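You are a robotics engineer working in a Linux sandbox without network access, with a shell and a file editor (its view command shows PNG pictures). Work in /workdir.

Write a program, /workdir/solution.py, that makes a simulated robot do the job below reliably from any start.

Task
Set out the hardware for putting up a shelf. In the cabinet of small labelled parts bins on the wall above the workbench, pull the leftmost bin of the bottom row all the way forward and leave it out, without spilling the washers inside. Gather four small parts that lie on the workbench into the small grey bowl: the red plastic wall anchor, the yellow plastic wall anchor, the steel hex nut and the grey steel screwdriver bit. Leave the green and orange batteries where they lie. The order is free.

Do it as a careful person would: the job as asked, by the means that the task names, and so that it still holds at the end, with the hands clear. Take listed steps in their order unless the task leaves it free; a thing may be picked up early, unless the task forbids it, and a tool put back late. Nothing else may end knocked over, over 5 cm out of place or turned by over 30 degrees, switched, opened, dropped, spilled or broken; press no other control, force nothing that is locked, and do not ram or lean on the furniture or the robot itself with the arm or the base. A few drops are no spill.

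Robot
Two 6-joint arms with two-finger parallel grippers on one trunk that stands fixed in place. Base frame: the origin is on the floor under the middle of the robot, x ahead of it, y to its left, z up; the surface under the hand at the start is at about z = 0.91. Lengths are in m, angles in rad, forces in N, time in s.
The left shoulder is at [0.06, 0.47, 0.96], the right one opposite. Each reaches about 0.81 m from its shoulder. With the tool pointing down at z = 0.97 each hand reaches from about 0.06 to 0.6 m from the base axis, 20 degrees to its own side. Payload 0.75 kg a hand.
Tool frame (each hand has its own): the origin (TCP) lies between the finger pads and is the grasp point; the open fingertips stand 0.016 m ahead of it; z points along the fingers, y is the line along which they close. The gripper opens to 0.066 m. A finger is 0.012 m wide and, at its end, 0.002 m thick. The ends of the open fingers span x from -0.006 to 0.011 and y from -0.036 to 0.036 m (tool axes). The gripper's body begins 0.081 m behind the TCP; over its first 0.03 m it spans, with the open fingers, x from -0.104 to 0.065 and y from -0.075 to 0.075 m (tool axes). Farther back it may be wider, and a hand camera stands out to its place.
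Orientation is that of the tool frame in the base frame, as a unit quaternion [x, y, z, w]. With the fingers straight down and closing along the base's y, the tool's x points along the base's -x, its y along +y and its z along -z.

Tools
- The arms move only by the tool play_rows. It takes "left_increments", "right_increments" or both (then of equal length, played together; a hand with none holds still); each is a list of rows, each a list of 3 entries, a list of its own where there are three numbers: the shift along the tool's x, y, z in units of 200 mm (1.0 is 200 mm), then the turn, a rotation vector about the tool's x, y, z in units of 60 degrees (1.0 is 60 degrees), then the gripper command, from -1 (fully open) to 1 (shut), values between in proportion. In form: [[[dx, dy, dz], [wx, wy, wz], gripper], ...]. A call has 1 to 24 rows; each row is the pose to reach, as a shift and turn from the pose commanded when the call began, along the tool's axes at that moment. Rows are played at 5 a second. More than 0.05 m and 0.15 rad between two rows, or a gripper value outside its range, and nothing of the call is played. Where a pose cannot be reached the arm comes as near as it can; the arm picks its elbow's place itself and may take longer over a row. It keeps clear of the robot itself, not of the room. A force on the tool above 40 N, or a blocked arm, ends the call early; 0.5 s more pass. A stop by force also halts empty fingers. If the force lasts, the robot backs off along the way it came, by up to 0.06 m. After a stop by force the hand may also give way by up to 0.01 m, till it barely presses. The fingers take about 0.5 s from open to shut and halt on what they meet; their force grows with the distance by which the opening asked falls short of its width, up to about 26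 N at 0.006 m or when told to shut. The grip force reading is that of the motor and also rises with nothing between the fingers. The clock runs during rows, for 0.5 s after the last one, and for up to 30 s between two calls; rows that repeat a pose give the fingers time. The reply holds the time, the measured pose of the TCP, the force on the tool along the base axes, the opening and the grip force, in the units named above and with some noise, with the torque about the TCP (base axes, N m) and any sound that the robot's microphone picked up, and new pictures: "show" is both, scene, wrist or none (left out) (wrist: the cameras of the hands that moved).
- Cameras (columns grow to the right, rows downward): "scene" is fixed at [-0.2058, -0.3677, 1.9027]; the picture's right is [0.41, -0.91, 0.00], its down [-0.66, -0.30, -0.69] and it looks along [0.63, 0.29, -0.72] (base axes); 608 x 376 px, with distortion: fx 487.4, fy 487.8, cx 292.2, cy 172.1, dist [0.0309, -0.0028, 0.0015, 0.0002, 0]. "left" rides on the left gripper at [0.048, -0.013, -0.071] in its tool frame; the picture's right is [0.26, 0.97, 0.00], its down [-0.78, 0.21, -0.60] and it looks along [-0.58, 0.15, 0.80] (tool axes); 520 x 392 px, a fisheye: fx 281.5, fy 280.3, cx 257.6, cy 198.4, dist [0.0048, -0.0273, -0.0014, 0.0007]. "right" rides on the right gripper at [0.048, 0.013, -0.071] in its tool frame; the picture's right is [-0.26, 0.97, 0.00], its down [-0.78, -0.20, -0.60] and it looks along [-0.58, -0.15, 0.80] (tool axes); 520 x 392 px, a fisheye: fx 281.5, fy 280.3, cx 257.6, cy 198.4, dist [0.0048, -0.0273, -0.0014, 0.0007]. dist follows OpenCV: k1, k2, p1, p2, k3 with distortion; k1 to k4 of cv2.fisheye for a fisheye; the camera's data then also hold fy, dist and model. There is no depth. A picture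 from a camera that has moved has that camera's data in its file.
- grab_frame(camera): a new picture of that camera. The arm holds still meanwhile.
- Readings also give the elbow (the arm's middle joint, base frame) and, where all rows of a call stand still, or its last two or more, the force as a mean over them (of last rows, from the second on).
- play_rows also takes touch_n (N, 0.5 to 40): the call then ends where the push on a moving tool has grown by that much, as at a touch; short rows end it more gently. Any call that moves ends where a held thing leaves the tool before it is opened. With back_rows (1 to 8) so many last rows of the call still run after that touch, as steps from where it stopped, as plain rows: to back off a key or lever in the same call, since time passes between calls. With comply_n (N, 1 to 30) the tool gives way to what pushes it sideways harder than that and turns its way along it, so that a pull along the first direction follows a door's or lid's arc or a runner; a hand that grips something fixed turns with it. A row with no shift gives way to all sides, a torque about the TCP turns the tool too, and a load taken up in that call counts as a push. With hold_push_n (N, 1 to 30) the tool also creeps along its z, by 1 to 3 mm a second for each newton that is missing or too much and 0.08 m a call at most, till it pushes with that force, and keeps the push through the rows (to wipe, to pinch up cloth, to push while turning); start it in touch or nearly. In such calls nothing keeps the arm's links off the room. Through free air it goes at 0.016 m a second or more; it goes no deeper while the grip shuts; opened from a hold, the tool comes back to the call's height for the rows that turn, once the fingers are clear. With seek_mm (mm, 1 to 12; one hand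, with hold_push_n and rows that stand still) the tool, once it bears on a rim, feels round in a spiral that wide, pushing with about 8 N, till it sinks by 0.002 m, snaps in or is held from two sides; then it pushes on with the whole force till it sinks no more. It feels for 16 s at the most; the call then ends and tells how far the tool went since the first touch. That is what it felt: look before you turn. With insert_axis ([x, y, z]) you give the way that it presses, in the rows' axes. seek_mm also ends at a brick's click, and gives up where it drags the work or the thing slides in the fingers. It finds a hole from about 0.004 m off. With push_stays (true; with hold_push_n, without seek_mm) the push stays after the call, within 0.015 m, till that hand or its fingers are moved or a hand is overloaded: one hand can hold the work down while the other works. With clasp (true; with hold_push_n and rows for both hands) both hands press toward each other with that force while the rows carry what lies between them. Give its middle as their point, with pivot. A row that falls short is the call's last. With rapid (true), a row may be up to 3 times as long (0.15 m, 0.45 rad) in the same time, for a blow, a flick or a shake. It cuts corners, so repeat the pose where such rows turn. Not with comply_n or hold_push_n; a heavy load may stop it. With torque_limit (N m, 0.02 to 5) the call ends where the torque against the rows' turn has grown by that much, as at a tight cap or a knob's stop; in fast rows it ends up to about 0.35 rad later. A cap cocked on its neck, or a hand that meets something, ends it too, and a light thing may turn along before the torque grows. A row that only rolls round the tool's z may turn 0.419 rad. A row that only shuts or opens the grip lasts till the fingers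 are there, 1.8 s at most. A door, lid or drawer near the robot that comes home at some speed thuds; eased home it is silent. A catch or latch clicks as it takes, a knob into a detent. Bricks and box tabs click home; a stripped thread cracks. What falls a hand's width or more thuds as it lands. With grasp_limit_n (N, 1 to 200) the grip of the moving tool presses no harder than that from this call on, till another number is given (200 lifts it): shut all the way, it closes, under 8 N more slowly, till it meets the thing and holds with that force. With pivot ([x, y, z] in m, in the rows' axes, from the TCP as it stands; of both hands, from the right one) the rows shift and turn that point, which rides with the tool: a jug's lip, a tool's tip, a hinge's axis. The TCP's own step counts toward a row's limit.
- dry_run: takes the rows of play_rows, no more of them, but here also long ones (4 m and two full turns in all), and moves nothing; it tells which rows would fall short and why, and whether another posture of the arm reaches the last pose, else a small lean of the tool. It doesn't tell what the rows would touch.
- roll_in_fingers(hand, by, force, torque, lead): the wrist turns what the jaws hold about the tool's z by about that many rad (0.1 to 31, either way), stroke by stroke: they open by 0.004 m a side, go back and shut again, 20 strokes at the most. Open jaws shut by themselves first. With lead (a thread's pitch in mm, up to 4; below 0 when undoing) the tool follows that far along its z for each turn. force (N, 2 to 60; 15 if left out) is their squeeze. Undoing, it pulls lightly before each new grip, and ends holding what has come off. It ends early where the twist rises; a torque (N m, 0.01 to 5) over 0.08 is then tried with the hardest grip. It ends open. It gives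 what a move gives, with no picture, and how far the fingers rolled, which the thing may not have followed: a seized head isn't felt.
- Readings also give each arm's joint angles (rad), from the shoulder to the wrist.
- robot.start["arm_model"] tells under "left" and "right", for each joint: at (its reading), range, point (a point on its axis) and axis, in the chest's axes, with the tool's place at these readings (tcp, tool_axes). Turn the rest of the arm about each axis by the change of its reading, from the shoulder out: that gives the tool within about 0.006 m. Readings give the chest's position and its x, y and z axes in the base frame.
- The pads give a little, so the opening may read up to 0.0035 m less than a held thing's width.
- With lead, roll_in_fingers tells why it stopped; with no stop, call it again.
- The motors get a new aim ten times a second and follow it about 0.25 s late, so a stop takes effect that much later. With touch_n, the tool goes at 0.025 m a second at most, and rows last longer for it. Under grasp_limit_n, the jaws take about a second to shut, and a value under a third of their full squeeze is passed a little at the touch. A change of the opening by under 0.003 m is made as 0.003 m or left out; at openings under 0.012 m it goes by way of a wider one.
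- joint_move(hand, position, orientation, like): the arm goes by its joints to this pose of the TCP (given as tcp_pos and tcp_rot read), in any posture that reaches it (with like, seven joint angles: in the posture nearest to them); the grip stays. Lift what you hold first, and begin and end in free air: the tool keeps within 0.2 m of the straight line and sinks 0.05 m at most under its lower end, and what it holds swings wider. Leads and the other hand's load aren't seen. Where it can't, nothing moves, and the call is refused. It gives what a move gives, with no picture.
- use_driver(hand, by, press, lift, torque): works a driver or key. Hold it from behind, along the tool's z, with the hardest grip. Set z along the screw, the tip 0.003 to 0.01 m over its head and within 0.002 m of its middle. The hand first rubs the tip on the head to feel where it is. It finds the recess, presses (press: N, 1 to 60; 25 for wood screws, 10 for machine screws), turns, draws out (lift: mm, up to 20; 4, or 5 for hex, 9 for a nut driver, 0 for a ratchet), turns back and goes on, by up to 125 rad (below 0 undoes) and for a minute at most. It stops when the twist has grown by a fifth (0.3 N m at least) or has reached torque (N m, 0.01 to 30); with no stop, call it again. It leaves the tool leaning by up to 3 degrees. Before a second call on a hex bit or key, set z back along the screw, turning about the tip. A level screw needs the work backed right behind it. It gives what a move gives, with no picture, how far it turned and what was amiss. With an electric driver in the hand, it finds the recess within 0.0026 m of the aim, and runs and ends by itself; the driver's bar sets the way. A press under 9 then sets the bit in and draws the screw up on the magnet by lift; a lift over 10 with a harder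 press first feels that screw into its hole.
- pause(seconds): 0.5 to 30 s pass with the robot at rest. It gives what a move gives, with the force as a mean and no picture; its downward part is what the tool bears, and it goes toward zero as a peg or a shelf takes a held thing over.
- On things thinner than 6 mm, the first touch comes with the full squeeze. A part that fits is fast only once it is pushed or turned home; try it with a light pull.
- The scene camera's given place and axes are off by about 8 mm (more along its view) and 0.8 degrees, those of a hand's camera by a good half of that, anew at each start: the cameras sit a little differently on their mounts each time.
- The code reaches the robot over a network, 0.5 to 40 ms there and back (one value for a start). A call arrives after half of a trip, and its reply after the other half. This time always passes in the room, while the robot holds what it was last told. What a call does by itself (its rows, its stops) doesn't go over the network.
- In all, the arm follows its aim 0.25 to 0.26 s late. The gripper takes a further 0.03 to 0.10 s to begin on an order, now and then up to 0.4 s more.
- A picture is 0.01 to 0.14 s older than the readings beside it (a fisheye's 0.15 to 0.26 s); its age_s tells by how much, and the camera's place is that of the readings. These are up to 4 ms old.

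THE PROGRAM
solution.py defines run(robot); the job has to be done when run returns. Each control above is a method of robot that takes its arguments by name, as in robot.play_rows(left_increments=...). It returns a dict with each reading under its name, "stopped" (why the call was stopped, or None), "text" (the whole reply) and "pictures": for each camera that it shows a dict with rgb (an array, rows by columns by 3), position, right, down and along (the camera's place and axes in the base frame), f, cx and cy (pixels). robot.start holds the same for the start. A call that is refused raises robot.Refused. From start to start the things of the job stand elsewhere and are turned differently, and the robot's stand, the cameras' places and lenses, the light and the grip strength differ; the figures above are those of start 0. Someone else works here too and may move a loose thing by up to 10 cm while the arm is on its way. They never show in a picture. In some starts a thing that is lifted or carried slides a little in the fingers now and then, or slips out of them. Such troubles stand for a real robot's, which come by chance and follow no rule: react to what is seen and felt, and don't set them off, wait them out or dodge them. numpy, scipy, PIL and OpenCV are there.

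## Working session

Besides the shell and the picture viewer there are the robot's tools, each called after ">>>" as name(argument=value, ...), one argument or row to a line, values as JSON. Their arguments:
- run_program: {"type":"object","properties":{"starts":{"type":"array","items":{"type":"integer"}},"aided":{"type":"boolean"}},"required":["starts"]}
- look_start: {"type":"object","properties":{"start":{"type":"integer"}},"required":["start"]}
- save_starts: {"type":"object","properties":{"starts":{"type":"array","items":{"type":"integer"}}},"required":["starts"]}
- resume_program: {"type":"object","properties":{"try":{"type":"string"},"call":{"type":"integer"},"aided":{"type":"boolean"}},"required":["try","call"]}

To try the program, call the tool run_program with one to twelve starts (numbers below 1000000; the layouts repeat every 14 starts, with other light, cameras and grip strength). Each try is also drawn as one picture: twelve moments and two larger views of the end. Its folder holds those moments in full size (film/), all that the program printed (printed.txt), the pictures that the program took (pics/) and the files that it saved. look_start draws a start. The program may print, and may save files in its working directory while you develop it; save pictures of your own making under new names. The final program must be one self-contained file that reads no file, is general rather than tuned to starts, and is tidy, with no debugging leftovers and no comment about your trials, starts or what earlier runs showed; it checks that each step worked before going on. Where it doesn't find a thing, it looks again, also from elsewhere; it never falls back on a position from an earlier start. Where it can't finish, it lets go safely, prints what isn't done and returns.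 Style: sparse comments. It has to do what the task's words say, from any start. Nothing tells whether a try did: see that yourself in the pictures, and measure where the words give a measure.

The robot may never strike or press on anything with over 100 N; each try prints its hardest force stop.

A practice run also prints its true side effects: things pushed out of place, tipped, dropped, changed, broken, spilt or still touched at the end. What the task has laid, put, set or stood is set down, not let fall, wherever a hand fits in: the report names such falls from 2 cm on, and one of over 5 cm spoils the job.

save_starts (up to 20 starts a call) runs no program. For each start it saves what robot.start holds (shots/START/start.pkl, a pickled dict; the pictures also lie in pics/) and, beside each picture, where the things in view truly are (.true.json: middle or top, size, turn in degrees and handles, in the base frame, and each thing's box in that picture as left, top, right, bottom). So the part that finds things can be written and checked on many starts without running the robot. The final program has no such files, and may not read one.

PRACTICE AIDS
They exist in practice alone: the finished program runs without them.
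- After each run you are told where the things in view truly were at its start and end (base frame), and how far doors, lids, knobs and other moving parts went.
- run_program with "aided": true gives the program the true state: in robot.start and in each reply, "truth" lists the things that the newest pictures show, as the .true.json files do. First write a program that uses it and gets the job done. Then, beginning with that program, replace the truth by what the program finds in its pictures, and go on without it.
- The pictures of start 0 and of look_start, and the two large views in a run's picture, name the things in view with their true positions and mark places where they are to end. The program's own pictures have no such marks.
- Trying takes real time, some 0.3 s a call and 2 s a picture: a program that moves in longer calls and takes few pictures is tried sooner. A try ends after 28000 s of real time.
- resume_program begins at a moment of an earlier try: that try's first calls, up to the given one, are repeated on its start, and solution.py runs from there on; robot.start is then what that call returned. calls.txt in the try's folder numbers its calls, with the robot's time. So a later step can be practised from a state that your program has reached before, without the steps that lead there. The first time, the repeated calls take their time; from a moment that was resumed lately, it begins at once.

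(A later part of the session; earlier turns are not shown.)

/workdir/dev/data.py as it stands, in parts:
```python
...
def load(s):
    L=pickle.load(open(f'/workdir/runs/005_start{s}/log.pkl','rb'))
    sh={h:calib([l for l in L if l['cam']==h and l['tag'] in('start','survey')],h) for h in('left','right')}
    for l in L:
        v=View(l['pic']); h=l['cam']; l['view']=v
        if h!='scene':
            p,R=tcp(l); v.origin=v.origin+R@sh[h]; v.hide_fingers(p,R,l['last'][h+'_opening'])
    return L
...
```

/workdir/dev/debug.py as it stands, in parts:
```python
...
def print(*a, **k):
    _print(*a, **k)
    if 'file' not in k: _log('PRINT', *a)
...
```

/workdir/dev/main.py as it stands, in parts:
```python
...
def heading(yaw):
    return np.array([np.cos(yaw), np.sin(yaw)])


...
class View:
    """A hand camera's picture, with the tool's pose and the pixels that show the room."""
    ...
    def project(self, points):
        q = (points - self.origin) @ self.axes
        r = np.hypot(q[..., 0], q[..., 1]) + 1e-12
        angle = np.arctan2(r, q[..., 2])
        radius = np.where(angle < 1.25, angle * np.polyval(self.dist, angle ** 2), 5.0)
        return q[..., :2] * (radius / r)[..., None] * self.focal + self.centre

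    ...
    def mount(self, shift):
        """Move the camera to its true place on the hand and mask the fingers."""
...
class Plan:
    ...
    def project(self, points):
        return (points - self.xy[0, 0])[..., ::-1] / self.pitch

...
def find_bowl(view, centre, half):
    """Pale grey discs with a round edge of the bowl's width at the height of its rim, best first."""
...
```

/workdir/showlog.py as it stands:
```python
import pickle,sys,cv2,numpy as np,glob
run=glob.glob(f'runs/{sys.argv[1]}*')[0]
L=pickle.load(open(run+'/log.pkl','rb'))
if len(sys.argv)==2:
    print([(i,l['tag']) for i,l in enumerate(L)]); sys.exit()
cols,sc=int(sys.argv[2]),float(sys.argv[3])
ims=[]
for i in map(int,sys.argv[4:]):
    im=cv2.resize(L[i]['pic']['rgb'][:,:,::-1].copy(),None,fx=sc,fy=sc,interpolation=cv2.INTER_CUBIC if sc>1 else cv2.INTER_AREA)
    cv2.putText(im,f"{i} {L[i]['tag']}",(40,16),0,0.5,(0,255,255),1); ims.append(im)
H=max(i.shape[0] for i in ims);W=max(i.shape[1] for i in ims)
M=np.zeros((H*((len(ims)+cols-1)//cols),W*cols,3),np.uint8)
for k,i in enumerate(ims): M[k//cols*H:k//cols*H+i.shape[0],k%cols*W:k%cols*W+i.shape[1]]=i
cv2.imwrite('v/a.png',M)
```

View /workdir/v/b.png

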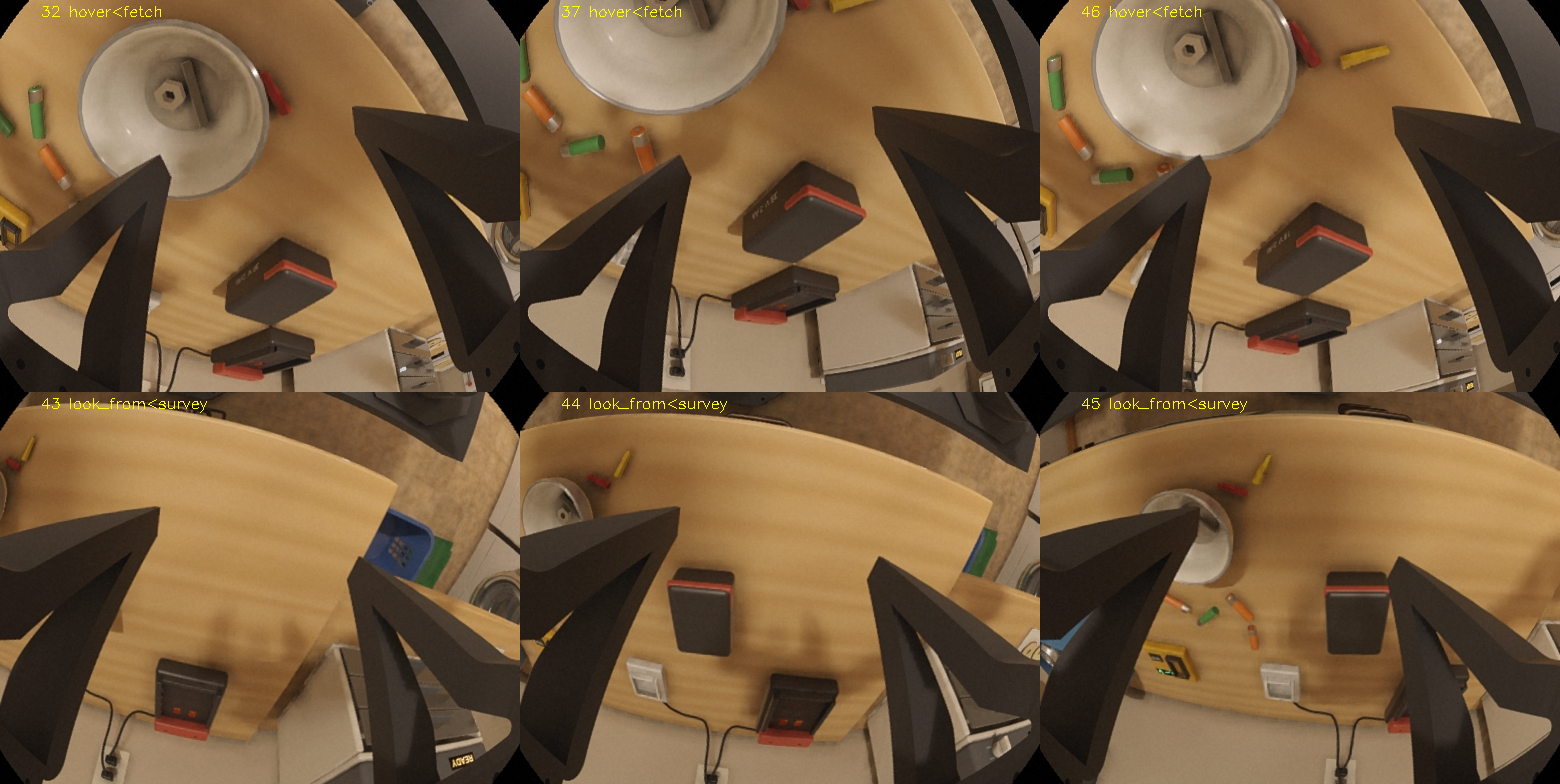

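View /workdir/v/a.png

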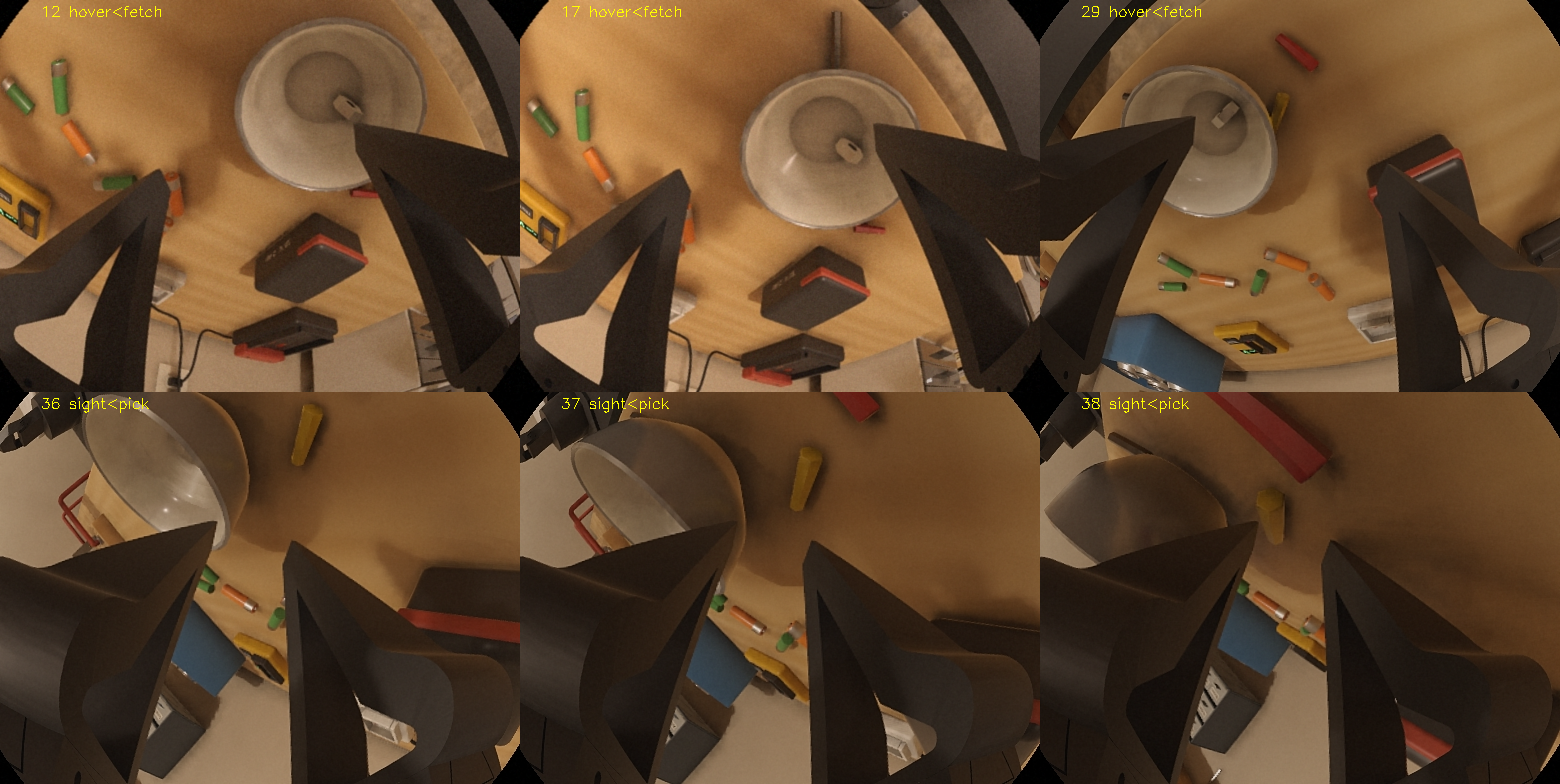

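```bash
cd /workdir && ls shots/0/pics | head; python3 - <<'E'
import json,glob,numpy as np
t=json.load(open('shots/0/pics/000_scene.true.json'))
print(type(t), list(t)[:5] if isinstance(t,dict) else len(t))
T=t if isinstance(t,list) else t.get('things',t)
for x in T:
    if 'bowl' in json.dumps(x): print(x)
E
python3 showlog.py 016_start1010 | tr ')' '\n' | grep -v sight | tr -d '\n' | cut -c1-1800; cat t30.py | head -30
```

```text
000_left.json
000_left.png
000_left.true.json
000_right.json
000_right.png
000_right.true.json
000_scene.json
000_scene.png
000_scene.true.json
<class 'dict'> ['time_s', 'things']
{'name': 'small bowl', 'centre': [0.381, -0.07, 0.937], 'size': [0.12, 0.12, 0.053], 'yaw': -175.0, 'tilt': 0, 'foot_top_z': [0.91, 0.963], 'box': [251, 224, 303, 270]}
[(0, 'look_from<survey', (1, 'look_from<survey', (2, 'look_from<survey', (3, 'look_from<survey', (4, 'look_from<survey', (5, 'look_from<survey', (6, 'look_from<survey', (7, 'look_from<survey', (8, 'hover<fetch', (12, 'hover<fetch', (13, 'hover<fetch', (17, 'hover<fetch', (21, 'put_in_bowl<_f_put', (22, 'put_in_bowl<_f_put', (23, 'hover<fetch', (27, 'hover<fetch', (31, 'put_in_bowl<_f_put', (32, 'put_in_bowl<_f_put', (33, 'hover<fetch', (37, 'hover<fetch', (43, 'hover<fetch', (49, 'hover<fetch', (53, 'hover<fetch', (57, 'look_from<survey', (58, 'look_from<survey', (59, 'look_from<survey', (60, 'look_from<survey', (61, 'look_from<survey', (62, 'look_from<survey', (63, 'look_from<survey', (64, 'look_from<survey', (65, 'hover<fetch', (71, 'hover<fetch', (77, 'hover<fetch', (82, 'hover<fetch', (87, 'hover<fetch', (93, 'look_from<survey', (94, 'look_from<survey', (95, 'look_from<survey', (96, 'look_from<survey', (97, 'look_from<survey', (98, 'look_from<survey', (99, 'look_from<survey', (100, 'look_from<survey',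 (101, 'hover<fetch', (106, 'hover<fetch', (111, 'hover<fetch', (115, 'put_in_bowl<_f_put', (116, 'put_in_bowl<_f_put', (117, 'look_from<survey', (118, 'look_from<survey', (119, 'look_from<survey', (120, 'look_from<survey', (121, 'look_from<survey', (122, 'look_from<survey', (123, 'look_from<survey', (124, 'look_from<survey', (125, 'look_from<survey', (126, 'look_from<survey', (127, 'look_from<survey', (128, 'look_from<survey', (129, 'look_from<survey', (130, 'look_from<survey', (131, 'look_from<survey', (132, 'look_from<survey', (133, 'look_from<survey', (134, 'look_from<survey', (135, 'hover<fetch', (136, 'look_from<survey', (137, 'look_from<survey', (138, 'look_from<survey', (139, 'look_from<survey', (140, 'look_from<survey', (141, 'look_from<survey', (142, 'look_fro
from t23 import *
import t25
t25.S[:] = list(allviews(['011', '012']))
def f(*a): return [b._replace(score=b.score + 0.5) for b in M.find_bowl(*a)]
t25.ev(f)
import time; t=time.time(); M.find_bowl(t25.S[3][4], t25.S[3][4].position + [0.1,0,0], 0.27); print(time.time()-t)
err = []
for s in sorted({x[0] for x in t25.S}):
    for part in (slice(0, 8), slice(-8, None)):
        V = [x for x in t25.S if x[0] == s and x[2] == 'look_from'][part]
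        b = max((b for x in V for b in M.find_bowl(x[4], x[4].position + [0.1, 0, 0], 0.27)), key=lambda b: b.score)
        err.append(round(1000 * np.linalg.norm(b.xy - V[0][3])))
print(err)
```

```bash
cd /workdir && python3 - <<'E'
import json,glob,numpy as np
for s in range(14):
    T=json.load(open(f'shots/{s}/pics/000_scene.true.json'))['things']
    b=[x for x in T if 'bowl' in x['name']][0]['centre']
    o=[]
    for x in T:
        c=x.get('centre') or x.get('top') or x.get('middle')
        if c is None or x['name']=='small bowl': continue
        d=np.hypot(c[0]-b[0],c[1]-b[1])
        if d<0.15 and c[2]<1.0: o.append(f"{x['name'][:12]} {d*1000:.0f}")
    print(s,b[:2],o)
E
python3 showlog.py 016_start1010 3 1 12 13 59 60 64 135
```

```text
0 [0.381, -0.07] ['wall anchor 147', 'driver bit 117', 'AA battery 142']
1 [0.312, -0.062] ['wall anchor 144']
2 [0.369, -0.036] []
3 [0.396, -0.022] ['wall anchor 145', 'driver bit 122']
4 [0.328, -0.04] ['wall anchor 122']
5 [0.36, -0.029] ['wall anchor 144']
6 [0.364, -0.116] ['wall anchor 132', 'driver bit 106']
7 [0.327, -0.097] ['hex nut 114']
8 [0.391, -0.067] ['wall anchor 150', 'AA battery 138']
9 [0.386, -0.022] ['wall anchor 127']
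10 [0.348, -0.002] ['wall anchor 120']
11 [0.368, -0.021] ['wall anchor 140']
12 [0.329, -0.049] ['wall anchor 113']
13 [0.376, -0.16] ['hex nut 128', 'driver bit 114']
```

View /workdir/v/a.png

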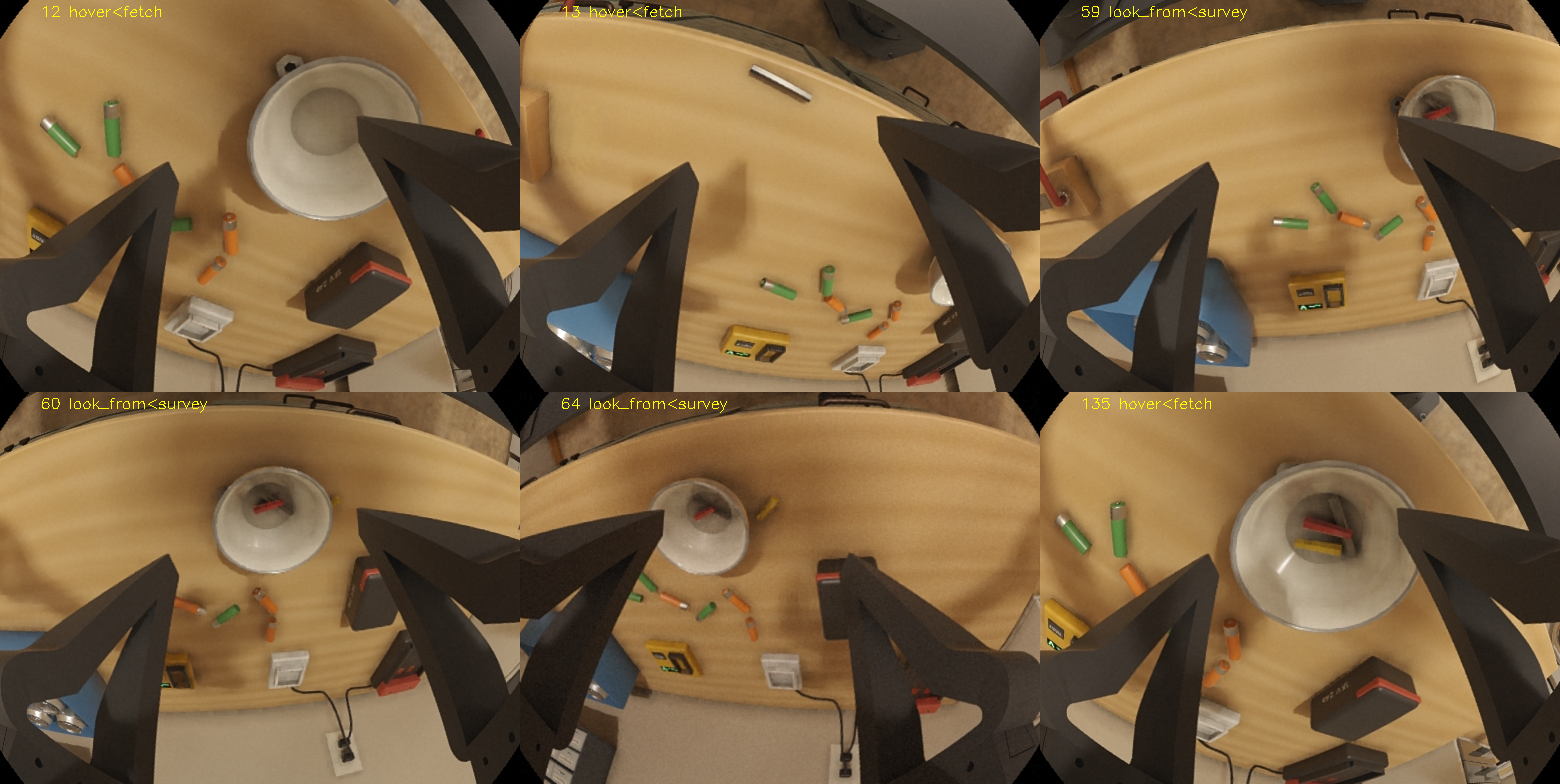

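```bash
cd /workdir && cp dev/main.py dev/main_v3.py && cat > t32.py <<'E'
import pickle, sys, numpy as np, cv2
sys.path.insert(0, 'dev')
import main as M
def load(run, i):
    P = pickle.load(open(f'runs/{run}/log.pkl', 'rb')) if run not in C else C[run]; C[run] = P
    p = P[i]; return M.View(p['pic'], *p['pose']).mount([q['shift'] for q in P if q['cam'] == p['cam']][-1])
C = {}
if __name__ == '__main__':
    ims = []
    for run, i in (('016_start1004', 36), ('016_start1004', 37), ('016_start1004', 40), ('016_start1008', 44), ('016_start1010', 64), ('016_start1004', 30)):
        v = load(run, i); b = M.find_bowl(v, v.position + [0.03, 0, 0], 0.27)
        im = cv2.resize(v.rgb[..., ::-1].astype(np.uint8), None, fx=3, fy=3, interpolation=cv2.INTER_CUBIC)
        print(b)
        if not b: continue
        c = M.heading(np.arange(72) * np.pi / 36).T
        for r, h in ((0.06, 0.053), (0.055, 0.033), (0.045, 0.015), (0.028, 0)):
            uv = v.project(np.c_[b[0].xy + r * c, np.full(72, M.BENCH + h)])
            for q in uv: cv2.circle(im, tuple(np.int32(q * 3 + 1)), 1, (0, 255, 0), -1)
        u = np.int32(v.project(np.r_[b[0].xy, M.BENCH + 0.03]) * 3)
        im = np.pad(im, ((400, 400), (400, 400), (0, 0)))[u[1] + 100:u[1] + 700, u[0] + 100:u[0] + 700]
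        ims.append(im)
    ims += [ims[0] * 0] * (6 - len(ims))
    cv2.imwrite('v/a.png', cv2.resize(np.vstack([np.hstack(ims[:3]), np.hstack(ims[3:])]), None, fx=.85, fy=.85))
E
python3 t32.py
```

```text
[]
[]
[Sighting(score=np.float64(0.6782407407407408), xy=array([0.34526472, 0.0006526 ]), yaw=0)]
[]
[Sighting(score=np.float64(0.7939814814814814), xy=array([ 0.37363368, -0.02640924]), yaw=0)]
[]
```

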